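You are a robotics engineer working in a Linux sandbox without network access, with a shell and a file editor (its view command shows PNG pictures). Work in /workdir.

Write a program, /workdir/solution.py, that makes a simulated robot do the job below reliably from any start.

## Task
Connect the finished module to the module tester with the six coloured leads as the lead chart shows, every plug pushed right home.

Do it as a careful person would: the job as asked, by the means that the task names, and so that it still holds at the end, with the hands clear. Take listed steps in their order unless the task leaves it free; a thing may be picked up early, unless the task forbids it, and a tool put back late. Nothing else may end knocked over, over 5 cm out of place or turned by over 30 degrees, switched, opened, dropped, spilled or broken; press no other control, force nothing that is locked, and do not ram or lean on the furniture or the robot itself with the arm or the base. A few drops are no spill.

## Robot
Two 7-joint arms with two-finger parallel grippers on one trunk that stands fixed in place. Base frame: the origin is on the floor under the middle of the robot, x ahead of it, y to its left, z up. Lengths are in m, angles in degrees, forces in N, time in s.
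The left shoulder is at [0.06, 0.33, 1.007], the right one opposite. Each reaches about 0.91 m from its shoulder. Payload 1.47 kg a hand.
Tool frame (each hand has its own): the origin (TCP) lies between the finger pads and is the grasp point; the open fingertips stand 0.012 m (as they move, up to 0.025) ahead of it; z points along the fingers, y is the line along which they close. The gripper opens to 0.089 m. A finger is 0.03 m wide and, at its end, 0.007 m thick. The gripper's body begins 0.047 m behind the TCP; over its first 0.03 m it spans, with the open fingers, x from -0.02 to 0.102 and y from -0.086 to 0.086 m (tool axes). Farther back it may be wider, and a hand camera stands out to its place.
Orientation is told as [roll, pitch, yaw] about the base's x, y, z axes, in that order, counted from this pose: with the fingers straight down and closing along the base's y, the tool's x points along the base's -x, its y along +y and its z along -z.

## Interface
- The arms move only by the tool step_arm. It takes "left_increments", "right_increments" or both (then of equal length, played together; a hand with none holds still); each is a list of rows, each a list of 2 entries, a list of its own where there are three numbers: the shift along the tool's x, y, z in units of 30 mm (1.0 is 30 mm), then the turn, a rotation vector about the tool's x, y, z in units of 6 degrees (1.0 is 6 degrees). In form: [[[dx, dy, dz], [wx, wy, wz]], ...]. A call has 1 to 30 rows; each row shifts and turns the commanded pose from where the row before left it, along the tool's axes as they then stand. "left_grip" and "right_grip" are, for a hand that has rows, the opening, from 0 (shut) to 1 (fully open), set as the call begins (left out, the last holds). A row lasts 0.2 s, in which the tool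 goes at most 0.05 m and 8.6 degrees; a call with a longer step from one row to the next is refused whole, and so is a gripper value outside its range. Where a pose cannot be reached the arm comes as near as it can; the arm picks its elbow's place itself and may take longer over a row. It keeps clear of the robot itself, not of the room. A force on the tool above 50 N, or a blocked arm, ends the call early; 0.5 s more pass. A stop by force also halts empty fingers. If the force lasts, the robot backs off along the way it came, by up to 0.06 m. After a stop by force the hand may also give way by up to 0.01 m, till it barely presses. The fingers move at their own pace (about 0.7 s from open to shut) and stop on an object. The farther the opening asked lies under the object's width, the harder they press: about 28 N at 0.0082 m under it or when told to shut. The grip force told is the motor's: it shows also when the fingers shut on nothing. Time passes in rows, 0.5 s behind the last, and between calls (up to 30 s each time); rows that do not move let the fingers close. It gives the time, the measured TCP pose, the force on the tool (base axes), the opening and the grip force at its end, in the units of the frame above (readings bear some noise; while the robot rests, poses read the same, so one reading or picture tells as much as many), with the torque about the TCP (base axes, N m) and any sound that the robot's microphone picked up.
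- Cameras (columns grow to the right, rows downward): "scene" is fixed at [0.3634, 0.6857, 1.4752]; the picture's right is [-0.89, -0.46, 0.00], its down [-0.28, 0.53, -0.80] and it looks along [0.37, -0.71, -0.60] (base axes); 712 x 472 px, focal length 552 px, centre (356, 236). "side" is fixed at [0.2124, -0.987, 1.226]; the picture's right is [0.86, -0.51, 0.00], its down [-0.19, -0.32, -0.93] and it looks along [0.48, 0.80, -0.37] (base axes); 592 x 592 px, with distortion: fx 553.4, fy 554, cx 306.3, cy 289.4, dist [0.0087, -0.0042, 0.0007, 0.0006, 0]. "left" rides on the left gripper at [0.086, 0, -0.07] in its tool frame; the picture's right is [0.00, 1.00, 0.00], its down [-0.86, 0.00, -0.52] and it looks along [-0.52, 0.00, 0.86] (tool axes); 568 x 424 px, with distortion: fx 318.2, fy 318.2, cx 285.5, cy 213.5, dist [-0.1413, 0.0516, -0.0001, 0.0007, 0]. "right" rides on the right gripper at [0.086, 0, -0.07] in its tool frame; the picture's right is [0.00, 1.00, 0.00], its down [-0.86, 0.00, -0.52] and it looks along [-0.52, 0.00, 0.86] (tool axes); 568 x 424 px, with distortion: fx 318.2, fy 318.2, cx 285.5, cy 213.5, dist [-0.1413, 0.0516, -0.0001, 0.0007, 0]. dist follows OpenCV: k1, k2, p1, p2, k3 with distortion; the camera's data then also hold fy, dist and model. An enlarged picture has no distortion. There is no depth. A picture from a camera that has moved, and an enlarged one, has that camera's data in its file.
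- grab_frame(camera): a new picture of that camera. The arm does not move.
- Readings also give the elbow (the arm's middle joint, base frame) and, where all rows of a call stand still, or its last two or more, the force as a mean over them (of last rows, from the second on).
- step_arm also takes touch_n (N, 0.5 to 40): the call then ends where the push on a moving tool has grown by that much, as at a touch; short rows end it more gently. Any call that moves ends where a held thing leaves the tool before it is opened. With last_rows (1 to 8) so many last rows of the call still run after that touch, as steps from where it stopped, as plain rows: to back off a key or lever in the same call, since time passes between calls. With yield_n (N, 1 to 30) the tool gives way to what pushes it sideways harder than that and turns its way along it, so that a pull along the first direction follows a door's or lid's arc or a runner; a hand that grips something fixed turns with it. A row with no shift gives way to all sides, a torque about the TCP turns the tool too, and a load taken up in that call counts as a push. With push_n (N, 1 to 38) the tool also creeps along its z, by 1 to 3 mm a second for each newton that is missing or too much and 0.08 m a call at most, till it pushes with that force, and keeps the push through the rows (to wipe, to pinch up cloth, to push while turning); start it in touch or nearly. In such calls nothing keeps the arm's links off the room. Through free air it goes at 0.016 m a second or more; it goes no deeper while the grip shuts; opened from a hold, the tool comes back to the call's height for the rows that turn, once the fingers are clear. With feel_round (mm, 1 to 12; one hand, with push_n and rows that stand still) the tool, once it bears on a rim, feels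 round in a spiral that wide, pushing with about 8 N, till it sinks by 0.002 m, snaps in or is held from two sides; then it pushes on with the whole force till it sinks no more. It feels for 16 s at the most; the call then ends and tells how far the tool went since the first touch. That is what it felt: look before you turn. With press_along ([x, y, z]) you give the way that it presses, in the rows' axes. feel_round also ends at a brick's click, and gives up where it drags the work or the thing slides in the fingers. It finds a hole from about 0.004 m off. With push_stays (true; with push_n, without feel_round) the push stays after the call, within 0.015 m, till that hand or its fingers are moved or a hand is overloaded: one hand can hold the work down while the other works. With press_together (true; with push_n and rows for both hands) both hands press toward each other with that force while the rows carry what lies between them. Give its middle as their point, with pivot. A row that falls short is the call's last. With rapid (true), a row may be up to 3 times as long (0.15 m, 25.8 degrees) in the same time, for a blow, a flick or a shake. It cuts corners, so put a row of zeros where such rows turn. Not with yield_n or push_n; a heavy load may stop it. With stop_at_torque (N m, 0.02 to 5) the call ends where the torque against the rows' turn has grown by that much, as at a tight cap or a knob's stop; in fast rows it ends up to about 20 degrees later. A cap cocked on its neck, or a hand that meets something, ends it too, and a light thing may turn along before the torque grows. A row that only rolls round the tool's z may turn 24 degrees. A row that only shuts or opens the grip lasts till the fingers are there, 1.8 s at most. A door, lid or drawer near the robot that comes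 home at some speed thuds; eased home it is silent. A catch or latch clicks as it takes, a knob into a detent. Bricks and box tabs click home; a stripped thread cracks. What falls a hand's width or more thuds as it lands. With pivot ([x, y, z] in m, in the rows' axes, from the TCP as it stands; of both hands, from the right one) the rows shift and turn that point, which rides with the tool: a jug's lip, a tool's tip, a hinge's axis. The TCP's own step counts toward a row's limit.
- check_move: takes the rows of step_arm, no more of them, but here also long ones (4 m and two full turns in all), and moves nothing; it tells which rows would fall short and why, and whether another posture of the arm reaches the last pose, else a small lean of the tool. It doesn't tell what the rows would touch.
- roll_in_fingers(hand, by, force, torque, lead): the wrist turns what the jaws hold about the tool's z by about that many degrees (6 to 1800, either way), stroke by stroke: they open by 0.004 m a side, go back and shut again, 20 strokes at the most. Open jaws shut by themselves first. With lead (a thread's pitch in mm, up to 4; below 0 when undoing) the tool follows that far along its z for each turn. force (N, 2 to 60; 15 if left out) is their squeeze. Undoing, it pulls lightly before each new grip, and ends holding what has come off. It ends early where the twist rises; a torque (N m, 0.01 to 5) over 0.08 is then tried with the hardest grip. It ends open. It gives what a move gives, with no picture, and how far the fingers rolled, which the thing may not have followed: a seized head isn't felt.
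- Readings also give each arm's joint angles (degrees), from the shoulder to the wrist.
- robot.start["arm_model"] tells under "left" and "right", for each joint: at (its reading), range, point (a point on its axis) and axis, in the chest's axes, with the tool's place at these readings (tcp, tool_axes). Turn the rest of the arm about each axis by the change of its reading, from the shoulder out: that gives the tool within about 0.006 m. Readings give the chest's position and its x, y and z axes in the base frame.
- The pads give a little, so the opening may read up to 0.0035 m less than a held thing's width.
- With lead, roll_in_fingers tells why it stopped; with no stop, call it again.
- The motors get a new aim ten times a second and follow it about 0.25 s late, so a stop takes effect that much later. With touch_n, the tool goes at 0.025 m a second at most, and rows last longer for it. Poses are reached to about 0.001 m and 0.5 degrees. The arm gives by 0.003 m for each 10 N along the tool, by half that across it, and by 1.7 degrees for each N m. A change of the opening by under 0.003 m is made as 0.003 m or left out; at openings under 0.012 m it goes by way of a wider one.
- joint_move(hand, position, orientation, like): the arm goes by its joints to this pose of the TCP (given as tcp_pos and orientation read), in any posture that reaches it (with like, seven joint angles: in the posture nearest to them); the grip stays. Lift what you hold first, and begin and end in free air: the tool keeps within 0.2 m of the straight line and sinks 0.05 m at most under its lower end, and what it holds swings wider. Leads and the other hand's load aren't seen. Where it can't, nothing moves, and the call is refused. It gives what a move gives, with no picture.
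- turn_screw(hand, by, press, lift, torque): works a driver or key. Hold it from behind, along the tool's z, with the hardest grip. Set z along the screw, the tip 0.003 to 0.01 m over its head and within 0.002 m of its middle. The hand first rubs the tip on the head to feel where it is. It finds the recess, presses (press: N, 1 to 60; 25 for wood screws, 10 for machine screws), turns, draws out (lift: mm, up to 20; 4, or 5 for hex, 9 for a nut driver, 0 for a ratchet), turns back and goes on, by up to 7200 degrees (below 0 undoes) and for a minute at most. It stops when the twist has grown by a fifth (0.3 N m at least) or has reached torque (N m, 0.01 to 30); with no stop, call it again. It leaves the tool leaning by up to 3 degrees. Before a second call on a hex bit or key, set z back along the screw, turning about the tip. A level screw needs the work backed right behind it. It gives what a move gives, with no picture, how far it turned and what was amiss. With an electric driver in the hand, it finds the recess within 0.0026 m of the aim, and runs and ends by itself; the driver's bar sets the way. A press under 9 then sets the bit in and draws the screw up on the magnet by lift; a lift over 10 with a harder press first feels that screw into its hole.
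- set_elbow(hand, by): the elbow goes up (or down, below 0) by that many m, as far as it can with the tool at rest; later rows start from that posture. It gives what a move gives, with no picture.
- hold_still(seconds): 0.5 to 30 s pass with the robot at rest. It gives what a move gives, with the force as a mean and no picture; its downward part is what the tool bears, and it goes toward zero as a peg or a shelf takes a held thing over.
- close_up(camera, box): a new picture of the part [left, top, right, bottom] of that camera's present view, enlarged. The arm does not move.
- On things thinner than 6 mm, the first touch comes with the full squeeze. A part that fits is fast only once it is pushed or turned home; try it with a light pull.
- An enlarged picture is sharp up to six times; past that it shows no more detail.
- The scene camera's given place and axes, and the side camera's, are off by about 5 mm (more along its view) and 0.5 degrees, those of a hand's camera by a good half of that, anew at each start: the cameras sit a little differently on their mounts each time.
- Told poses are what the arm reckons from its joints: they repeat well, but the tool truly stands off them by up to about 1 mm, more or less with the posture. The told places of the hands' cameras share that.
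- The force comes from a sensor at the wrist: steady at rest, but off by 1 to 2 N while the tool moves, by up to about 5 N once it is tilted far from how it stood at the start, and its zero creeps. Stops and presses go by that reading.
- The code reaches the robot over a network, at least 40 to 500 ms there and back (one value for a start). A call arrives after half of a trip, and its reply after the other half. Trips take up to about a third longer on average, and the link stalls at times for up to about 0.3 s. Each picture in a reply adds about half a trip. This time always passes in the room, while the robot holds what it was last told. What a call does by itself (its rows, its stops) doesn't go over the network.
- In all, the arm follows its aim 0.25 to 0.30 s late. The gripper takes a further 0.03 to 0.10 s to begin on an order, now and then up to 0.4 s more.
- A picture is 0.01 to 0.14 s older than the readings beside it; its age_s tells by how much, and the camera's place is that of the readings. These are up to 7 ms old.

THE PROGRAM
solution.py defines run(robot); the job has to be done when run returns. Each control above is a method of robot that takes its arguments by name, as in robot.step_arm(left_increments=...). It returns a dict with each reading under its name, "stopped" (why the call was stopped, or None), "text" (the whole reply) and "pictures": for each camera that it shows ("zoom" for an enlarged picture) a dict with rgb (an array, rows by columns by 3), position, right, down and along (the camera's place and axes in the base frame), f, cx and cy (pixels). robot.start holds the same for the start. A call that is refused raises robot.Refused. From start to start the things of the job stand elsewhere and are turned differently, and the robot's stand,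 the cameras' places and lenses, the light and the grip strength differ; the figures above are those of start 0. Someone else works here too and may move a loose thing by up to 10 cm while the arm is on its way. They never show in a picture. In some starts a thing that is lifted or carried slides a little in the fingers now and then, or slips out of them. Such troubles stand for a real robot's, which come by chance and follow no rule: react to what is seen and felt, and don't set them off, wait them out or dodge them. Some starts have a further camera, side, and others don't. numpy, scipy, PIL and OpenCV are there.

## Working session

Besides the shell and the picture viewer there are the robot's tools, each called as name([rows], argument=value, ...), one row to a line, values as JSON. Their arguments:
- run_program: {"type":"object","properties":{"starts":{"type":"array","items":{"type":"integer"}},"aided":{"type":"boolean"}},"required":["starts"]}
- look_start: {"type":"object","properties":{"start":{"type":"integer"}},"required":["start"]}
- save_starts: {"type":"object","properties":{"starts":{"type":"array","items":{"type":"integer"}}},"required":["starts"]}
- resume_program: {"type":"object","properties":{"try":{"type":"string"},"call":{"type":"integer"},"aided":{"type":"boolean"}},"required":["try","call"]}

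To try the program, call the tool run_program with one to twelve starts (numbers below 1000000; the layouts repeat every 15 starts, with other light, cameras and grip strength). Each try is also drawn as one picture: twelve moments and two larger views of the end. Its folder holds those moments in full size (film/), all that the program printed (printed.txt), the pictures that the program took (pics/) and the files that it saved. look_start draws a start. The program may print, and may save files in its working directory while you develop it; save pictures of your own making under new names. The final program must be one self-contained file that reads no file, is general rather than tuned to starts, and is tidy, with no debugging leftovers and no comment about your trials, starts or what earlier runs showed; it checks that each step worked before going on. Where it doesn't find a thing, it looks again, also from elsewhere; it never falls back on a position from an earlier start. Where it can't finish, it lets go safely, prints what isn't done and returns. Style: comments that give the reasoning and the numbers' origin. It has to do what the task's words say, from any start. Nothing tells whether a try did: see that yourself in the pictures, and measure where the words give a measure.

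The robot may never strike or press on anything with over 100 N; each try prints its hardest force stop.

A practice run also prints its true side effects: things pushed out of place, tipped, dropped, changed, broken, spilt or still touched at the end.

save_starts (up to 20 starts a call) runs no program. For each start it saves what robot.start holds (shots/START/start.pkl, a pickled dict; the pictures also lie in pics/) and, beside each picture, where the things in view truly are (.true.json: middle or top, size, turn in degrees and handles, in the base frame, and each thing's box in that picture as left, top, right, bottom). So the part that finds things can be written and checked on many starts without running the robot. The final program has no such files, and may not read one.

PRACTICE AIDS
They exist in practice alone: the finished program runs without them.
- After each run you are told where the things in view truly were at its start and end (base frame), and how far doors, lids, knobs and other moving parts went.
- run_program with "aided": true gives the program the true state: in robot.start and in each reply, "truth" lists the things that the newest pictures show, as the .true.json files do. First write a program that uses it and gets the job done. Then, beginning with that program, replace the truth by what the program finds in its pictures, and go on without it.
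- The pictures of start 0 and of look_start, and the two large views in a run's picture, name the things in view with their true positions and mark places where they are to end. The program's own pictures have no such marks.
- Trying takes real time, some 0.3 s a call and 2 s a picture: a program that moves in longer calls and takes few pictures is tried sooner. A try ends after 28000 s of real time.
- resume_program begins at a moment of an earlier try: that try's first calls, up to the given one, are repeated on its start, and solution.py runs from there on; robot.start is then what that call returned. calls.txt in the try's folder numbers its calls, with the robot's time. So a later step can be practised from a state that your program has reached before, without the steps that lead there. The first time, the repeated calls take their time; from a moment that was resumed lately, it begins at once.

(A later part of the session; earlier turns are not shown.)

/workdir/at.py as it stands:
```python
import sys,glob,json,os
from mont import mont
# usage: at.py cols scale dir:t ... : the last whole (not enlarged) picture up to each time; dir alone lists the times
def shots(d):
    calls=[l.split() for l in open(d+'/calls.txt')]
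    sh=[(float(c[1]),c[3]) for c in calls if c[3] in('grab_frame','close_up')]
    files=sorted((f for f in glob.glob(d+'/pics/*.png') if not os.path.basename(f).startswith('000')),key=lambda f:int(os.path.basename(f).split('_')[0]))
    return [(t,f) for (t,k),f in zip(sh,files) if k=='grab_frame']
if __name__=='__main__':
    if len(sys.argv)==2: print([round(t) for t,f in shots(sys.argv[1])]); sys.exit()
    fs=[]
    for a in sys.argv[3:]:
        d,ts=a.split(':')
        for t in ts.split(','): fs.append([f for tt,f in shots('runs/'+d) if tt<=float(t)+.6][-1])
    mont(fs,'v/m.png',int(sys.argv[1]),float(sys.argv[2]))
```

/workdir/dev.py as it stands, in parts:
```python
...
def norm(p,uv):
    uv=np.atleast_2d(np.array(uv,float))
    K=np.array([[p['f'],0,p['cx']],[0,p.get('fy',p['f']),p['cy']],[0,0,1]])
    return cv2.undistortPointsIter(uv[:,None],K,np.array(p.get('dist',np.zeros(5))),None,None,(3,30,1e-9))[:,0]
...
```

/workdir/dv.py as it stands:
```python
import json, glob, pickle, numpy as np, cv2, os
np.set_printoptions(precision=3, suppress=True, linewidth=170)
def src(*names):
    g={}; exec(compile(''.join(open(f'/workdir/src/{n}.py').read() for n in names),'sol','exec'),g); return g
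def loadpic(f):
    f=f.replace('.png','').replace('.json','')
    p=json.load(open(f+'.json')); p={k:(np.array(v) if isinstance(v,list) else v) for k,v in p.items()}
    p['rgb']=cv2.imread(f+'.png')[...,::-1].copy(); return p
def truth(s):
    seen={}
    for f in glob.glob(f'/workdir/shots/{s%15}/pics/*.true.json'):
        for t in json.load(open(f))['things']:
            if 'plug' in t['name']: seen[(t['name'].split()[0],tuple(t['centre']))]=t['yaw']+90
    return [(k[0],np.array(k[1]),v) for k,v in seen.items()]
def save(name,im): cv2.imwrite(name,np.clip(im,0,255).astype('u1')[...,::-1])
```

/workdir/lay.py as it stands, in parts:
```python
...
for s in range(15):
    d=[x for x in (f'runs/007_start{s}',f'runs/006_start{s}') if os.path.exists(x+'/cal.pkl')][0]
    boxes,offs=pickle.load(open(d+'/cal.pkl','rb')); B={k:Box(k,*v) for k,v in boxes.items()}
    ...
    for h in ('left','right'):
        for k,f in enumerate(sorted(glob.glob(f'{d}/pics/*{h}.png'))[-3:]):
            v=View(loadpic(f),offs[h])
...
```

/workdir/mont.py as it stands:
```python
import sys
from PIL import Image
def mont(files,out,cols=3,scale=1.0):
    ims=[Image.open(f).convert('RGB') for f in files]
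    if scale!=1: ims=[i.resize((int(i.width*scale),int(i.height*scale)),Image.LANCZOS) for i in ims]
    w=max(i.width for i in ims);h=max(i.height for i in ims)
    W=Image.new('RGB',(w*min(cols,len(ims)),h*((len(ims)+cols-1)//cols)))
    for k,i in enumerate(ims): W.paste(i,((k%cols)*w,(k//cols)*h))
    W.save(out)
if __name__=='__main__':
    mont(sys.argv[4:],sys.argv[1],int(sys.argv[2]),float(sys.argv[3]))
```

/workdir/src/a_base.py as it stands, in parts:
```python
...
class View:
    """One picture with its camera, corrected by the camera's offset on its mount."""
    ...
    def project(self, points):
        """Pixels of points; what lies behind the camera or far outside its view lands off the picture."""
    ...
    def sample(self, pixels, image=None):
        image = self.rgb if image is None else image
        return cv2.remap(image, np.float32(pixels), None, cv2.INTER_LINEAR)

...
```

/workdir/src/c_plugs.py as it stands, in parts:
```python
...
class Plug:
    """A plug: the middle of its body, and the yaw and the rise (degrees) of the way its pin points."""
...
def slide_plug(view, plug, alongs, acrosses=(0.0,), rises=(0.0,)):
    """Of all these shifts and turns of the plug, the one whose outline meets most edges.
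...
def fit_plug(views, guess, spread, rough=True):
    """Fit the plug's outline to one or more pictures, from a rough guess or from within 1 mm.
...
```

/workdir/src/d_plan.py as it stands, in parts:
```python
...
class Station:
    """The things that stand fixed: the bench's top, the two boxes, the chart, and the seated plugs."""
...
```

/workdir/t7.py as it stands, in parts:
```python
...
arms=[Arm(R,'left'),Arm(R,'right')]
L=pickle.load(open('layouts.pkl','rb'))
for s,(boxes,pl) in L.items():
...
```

View /workdir/v/m.png

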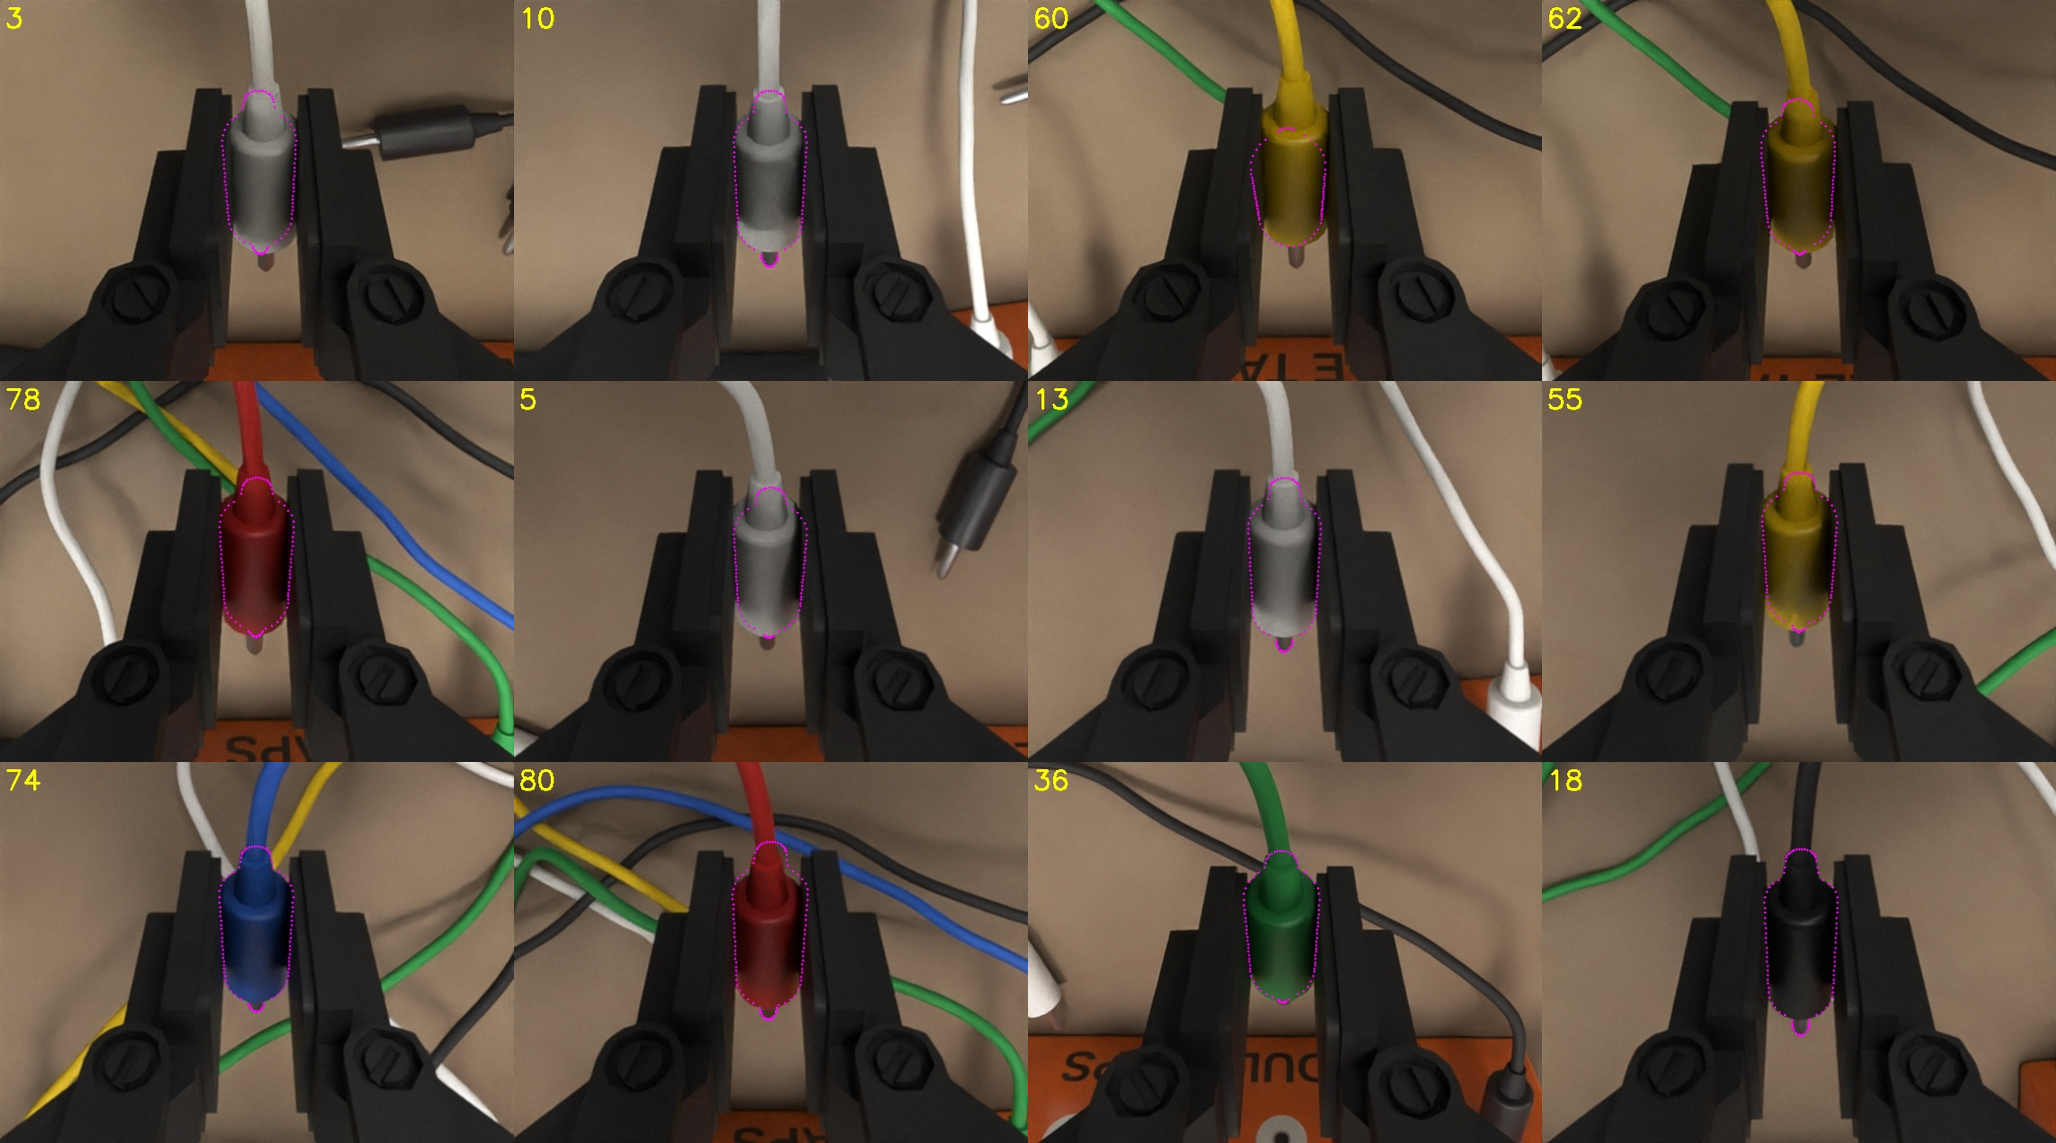

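```bash
cd /workdir && cat > t10.py <<'E'
from dv import *
import time,sys
globals().update(src('a_base','b_boxes','c_plugs'))
def load(f):
    vs,e,more,t=pickle.load(open(f,'rb')); views=[]
    for d in vs:
        v=View.__new__(View); v.__dict__.update(d); v.rgb=np.float32(v.rgb); views.append(v)
    return views,Plug(e['colour'],e['centre'],e['yaw'],e['rise']),t
if __name__=='__main__':
  for f in sorted(glob.glob('runs/01[23]*/d*_hand*.pkl')):
    try: (view,),e,t=load(f)
    except Exception as x: continue
    t0=time.time(); fits=[]
    for rise in range(-12,13,4):
        p=slide_plug(view,e,np.arange(-0.008,0.008,0.0003),acrosses=(-0.0006,0,0.0006),rises=(rise,))
        fits.append(fit_plug([view],p,(0.002,0.0007,0.001,0.7,3),rough=False))
    p,q=max(fits,key=lambda f:f[1]-0.005*abs(f[0].rise-e.rise))
    tr=f"true rise {t['tilt']-90-e.rise:.0f} err {((np.array(t['centre'])-p.centre-0.003*p.along)@p.axes*1000).round(1)}" if t else ''
    print(f[5:-4],f'rise {p.rise-e.rise:.1f} q {q:.2f}',((p.centre-e.centre)@e.axes*1000).round(1),tr,'|',' '.join(f'{a.rise-e.rise:.0f}:{b:.2f}' for a,b in fits),f'{time.time()-t0:.1f}s')
E
python t10.py
```

```text
013_start17/d005_hand_white rise 0.2 q 0.74 [ 0.3 -1.  -0.3]  | -10:0.56 -8:0.52 -2:0.65 0:0.74 4:0.52 9:0.53 13:0.40 0.5s
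013_start17/d013_hand_white rise 0.6 q 0.80 [-0.  -0.9 -0.3]  | -11:0.73 -8:0.68 -2:0.73 1:0.80 3:0.60 9:0.48 12:0.50 0.5s
013_start17/d018_hand_black rise 1.2 q 0.90 [ 0.3  0.3 -0.3] true rise 1 err [-0.3  1.3  1.1] | -10:0.74 -8:0.70 -4:0.67 1:0.90 2:0.81 7:0.61 11:0.55 0.5s
013_start17/d023_hand_black rise 1.5 q 0.88 [-0.6  0.8  0.1] true rise 1 err [-0.1 -0.2  0.7] | -12:0.70 -8:0.67 -4:0.65 1:0.88 2:0.88 8:0.56 11:0.56 0.5s
013_start17/d029_hand_green rise 1.4 q 0.92 [-0.3  0.1 -0.7] true rise 1 err [-1.5  0.9  0.8] | -10:0.77 -8:0.66 -4:0.73 1:0.92 2:0.90 8:0.66 12:0.57 0.5s
013_start17/d036_hand_green rise 0.7 q 0.88 [-2.6 -0.5 -0.7] true rise 2 err [ 1.2 -0.1  0.3] | -9:0.85 -5:0.80 -0:0.79 1:0.88 3:0.79 8:0.72 14:0.66 0.5s
013_start17/d050_hand_yellow rise 0.2 q 0.89 [ 0.3  0.  -0.7] true rise -1 err [0.3 0.3 1.3] | -11:0.67 -8:0.78 -3:0.79 0:0.89 4:0.64 8:0.56 12:0.55 0.2s
013_start17/d055_hand_yellow rise 1.4 q 0.82 [-0.3 -0.9 -0.9] true rise 2 err [ 0.6  0.7 -0.5] | -12:0.76 -8:0.71 -4:0.64 1:0.82 3:0.77 8:0.59 11:0.50 0.2s
013_start17/d061_hand_yellow rise 0.7 q 0.94 [ 0.5 -0.2 -0.4] true rise 0 err [-1.1  1.3  1.1] | -11:0.83 -8:0.75 -3:0.83 1:0.94 2:0.76 8:0.67 11:0.60 0.2s
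013_start17/d069_hand_blue rise 1.1 q 0.90 [ 0.8 -0.  -0.5] true rise 1 err [ 0.3 -0.1  0.5] | -10:0.79 -8:0.71 -4:0.67 1:0.90 3:0.75 9:0.56 12:0.59 0.3s
013_start17/d074_hand_blue rise -5.7 q 0.88 [-1.  -0.2 -1.5] true rise -5 err [ 1.9  1.2 -1.6] | -10:0.72 -6:0.88 -5:0.77 -1:0.59 3:0.66 8:0.64 10:0.62 0.3s
013_start17/d080_hand_red rise -3.5 q 0.87 [-0.6 -0.5 -1.3] true rise -3 err [ 1.7  0.9 -1.4] | -10:0.74 -7:0.78 -3:0.87 -1:0.69 4:0.62 8:0.49 13:0.55 0.5s
013_start17/d085_hand_red rise 0.1 q 0.89 [-0.3 -0.2 -0.7] true rise 0 err [-0.   0.7 -0. ] | -12:0.72 -8:0.70 -3:0.78 0:0.89 3:0.62 8:0.57 12:0.54 0.4s
013_start19/d003_hand_white rise 3.2 q 0.74 [-0.9  1.2 -0.1]  | -11:0.72 -8:0.62 -3:0.61 2:0.73 3:0.74 8:0.55 11:0.56 0.5s
013_start19/d010_hand_white rise 0.2 q 0.78 [-0.9 -0.9 -0.1]  | -11:0.78 -8:0.73 -4:0.76 0:0.78 2:0.68 8:0.50 10:0.43 0.5s
013_start19/d015_hand_black rise 1.4 q 0.88 [-0.4 -0.2 -0.5] true rise 1 err [-0.3  0.2  0.8] | -9:0.65 -7:0.65 -1:0.76 1:0.88 2:0.83 8:0.54 11:0.53 0.4s
013_start19/d021_hand_black rise 1.4 q 0.88 [ 0.1  1.2 -0.5] true rise 1 err [-0.5  0.5  0.8] | -11:0.72 -7:0.67 -4:0.65 1:0.88 2:0.78 9:0.60 11:0.54 0.5s
013_start19/d023_hand_black rise 0.7 q 0.85 [ 0.1  0.5 -0.2] true rise -0 err [-0.5  0.2  1.1] | -11:0.75 -8:0.63 -4:0.62 1:0.85 3:0.63 8:0.55 11:0.55 0.5s
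013_start19/d029_hand_green rise -0.3 q 0.90 [ 0.1  0.3 -0.3] true rise -0 err [ 0.2 -0.   0.4] | -9:0.86 -7:0.84 -1:0.89 -0:0.90 3:0.66 8:0.69 13:0.68 0.5s
013_start19/d034_hand_green rise 0.1 q 0.92 [ 1.2  0.8 -0.7] true rise -1 err [-0.8 -0.3  1.8] | -11:0.73 -9:0.66 -1:0.86 0:0.92 3:0.67 9:0.56 13:0.59 0.6s
013_start19/d055_hand_yellow rise 2.1 q 0.78 [-0.8 -0.6 -1.5] true rise 3 err [ 1.5 -0.4 -0.3] | -12:0.76 -8:0.66 0:0.69 2:0.78 2:0.74 7:0.56 11:0.53 0.5s
013_start19/d060_hand_yellow rise -7.4 q 0.62 [-3.4  0.8 -0. ] true rise 5 err [ 2.1  1.4 -0.1] | -13:0.45 -7:0.62 -5:0.55 -0:0.46 4:0.43 7:0.43 12:0.41 0.5s
013_start19/d062_hand_yellow rise -0.3 q 0.90 [ 0.   0.8 -0.7] true rise -1 err [0.3 0.2 0.4] | -11:0.72 -7:0.66 -1:0.83 -0:0.90 5:0.61 8:0.64 12:0.55 0.5s
013_start19/d069_hand_blue rise 1.0 q 0.89 [-0.   0.7 -0.5] true rise 1 err [-0.2 -0.1  0.7] | -10:0.67 -8:0.69 -4:0.63 1:0.89 2:0.75 8:0.56 11:0.52 0.5s
013_start19/d078_hand_red rise 4.0 q 0.88 [ 0.7 -1.1 -0.5] true rise 3 err [ 0.2 -0.5  1.1] | -11:0.71 -7:0.68 -4:0.70 1:0.76 4:0.88 9:0.59 13:0.56 0.5s
013_start19/d085_hand_red rise 0.9 q 0.88 [ 0.2  0.2 -0.5] true rise 0 err [-0.4 -0.3  1.8] | -11:0.78 -8:0.73 -4:0.66 1:0.88 2:0.78 9:0.58 12:0.51 0.5s
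```

```bash
cd /workdir && cat > top.py <<'E'
from dv import *
from at import shots
import sys
globals().update(src('a_base','b_boxes','c_plugs','d_plan'))
L=pickle.load(open('layouts.pkl','rb'))
tiles=[]
for a in sys.argv[2:]:
    d,ts=a.split(':'); s=int(d.split('start')[1])%15
    st=Station(*[Box(k,*v) for k,v in L[s][0].items()])
    for t in ts.split(','):
        f=[f for tt,f in shots('runs/'+d) if tt<=float(t)+.6][-1]; v=View(loadpic(f),np.zeros(6))
        X,Y=np.meshgrid(st.gap[0]+np.arange(.05,-.25,-.0008),st.gap[1]+np.arange(.36,-.36,-.0008),indexing='ij')
        im=v.sample(v.project(np.stack([X,Y,X*0+.755],-1))).astype('u1').copy()
        px=lambda p:(int((st.gap[1]+.36-p[1])/.0008),int((st.gap[0]+.05-p[0])/.0008))
        for b in st.boxes.values():
            for k in b.sockets:
                for back in (0,.05,.1,.15): cv2.circle(im,px(k-back*b.inward),2,(0,255,255),-1)
        cv2.putText(im,f'{d} {t}',(5,20),0,.6,(255,255,0),1); tiles.append(im)
c=int(sys.argv[1]); tiles+=[tiles[0]*0]*(-len(tiles)%c)
save('v/m.png',np.vstack([np.hstack(tiles[i:i+c]) for i in range(0,len(tiles),c)]))
E
python top.py 2 013_start19:542,680,816,1429,1669 013_start17:674,981,1734
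```

```text
(no output)
```

View /workdir/v/m.png

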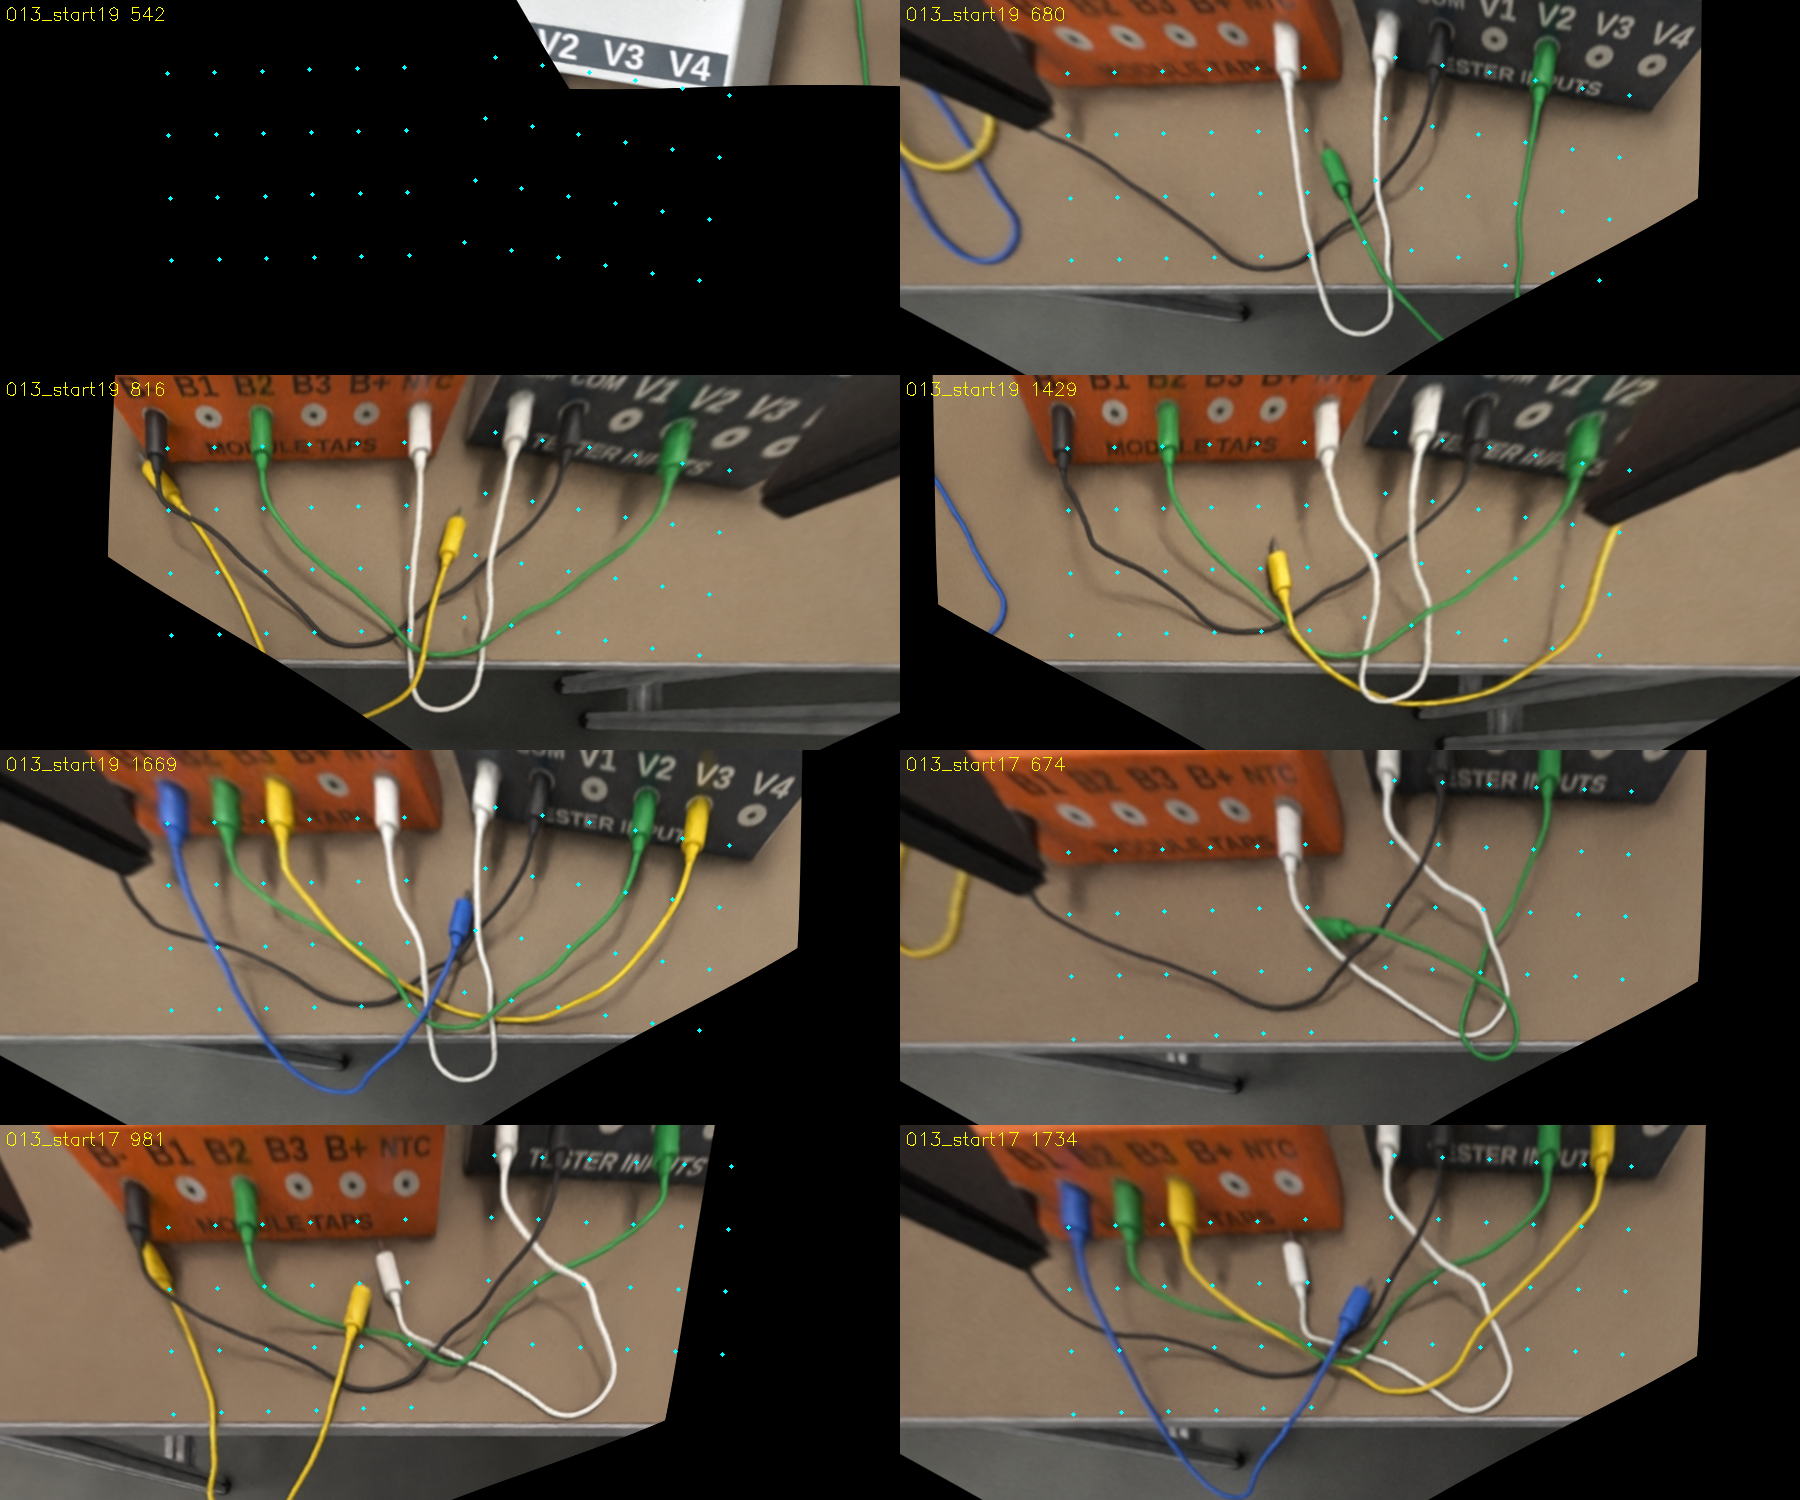

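```bash
cd /workdir && cat > lay2.py <<'E'
from dv import *
globals().update(src('a_base','b_boxes','c_plugs'))
tiles=[]
for s in range(15):
    d=[x for x in (f'runs/007_start{s}',f'runs/006_start{s}') if os.path.exists(x+'/cal.pkl')][0]
    boxes,offs=pickle.load(open(d+'/cal.pkl','rb')); B={k:Box(k,*v) for k,v in boxes.items()}
    row=[]
    for h,side in (('left',1),('right',-1)):
        y0=B['module'].middle[1]-0.13+side*0.39
        X,Y=np.meshgrid(np.arange(.95,.47,-.0012),y0+np.arange(.17,-.17,-.0012),indexing='ij'); top=np.zeros(X.shape+(3,)); wt=np.zeros(X.shape)
        for k,f in enumerate(sorted(glob.glob(f'{d}/pics/*{h}.png'))[-3:]):
            v=View(loadpic(f),offs[h]); hid=np.zeros(v.rgb.shape[:2],'u1'); hid[265:,20:185]=1; hid[265:,395:560]=1
            P=np.stack([X,Y,X*0+.744],-1); u=v.project(P); w=v.sample(u,np.float32(hid==0))/np.linalg.norm(P-v.at,axis=-1)
            top[w>wt]=v.sample(u)[w>wt]; wt=np.maximum(w,wt)
        row.append(top[:400,:283])
    im=np.hstack(row).astype('u1').copy(); cv2.putText(im,str(s),(5,25),0,.9,(255,255,0),2); tiles.append(im)
tiles.append(tiles[0]*0)
save('v/m.png',np.vstack([np.hstack(tiles[i:i+4]) for i in range(0,16,4)]))
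E
python lay2.py
```

```text
(no output)
```

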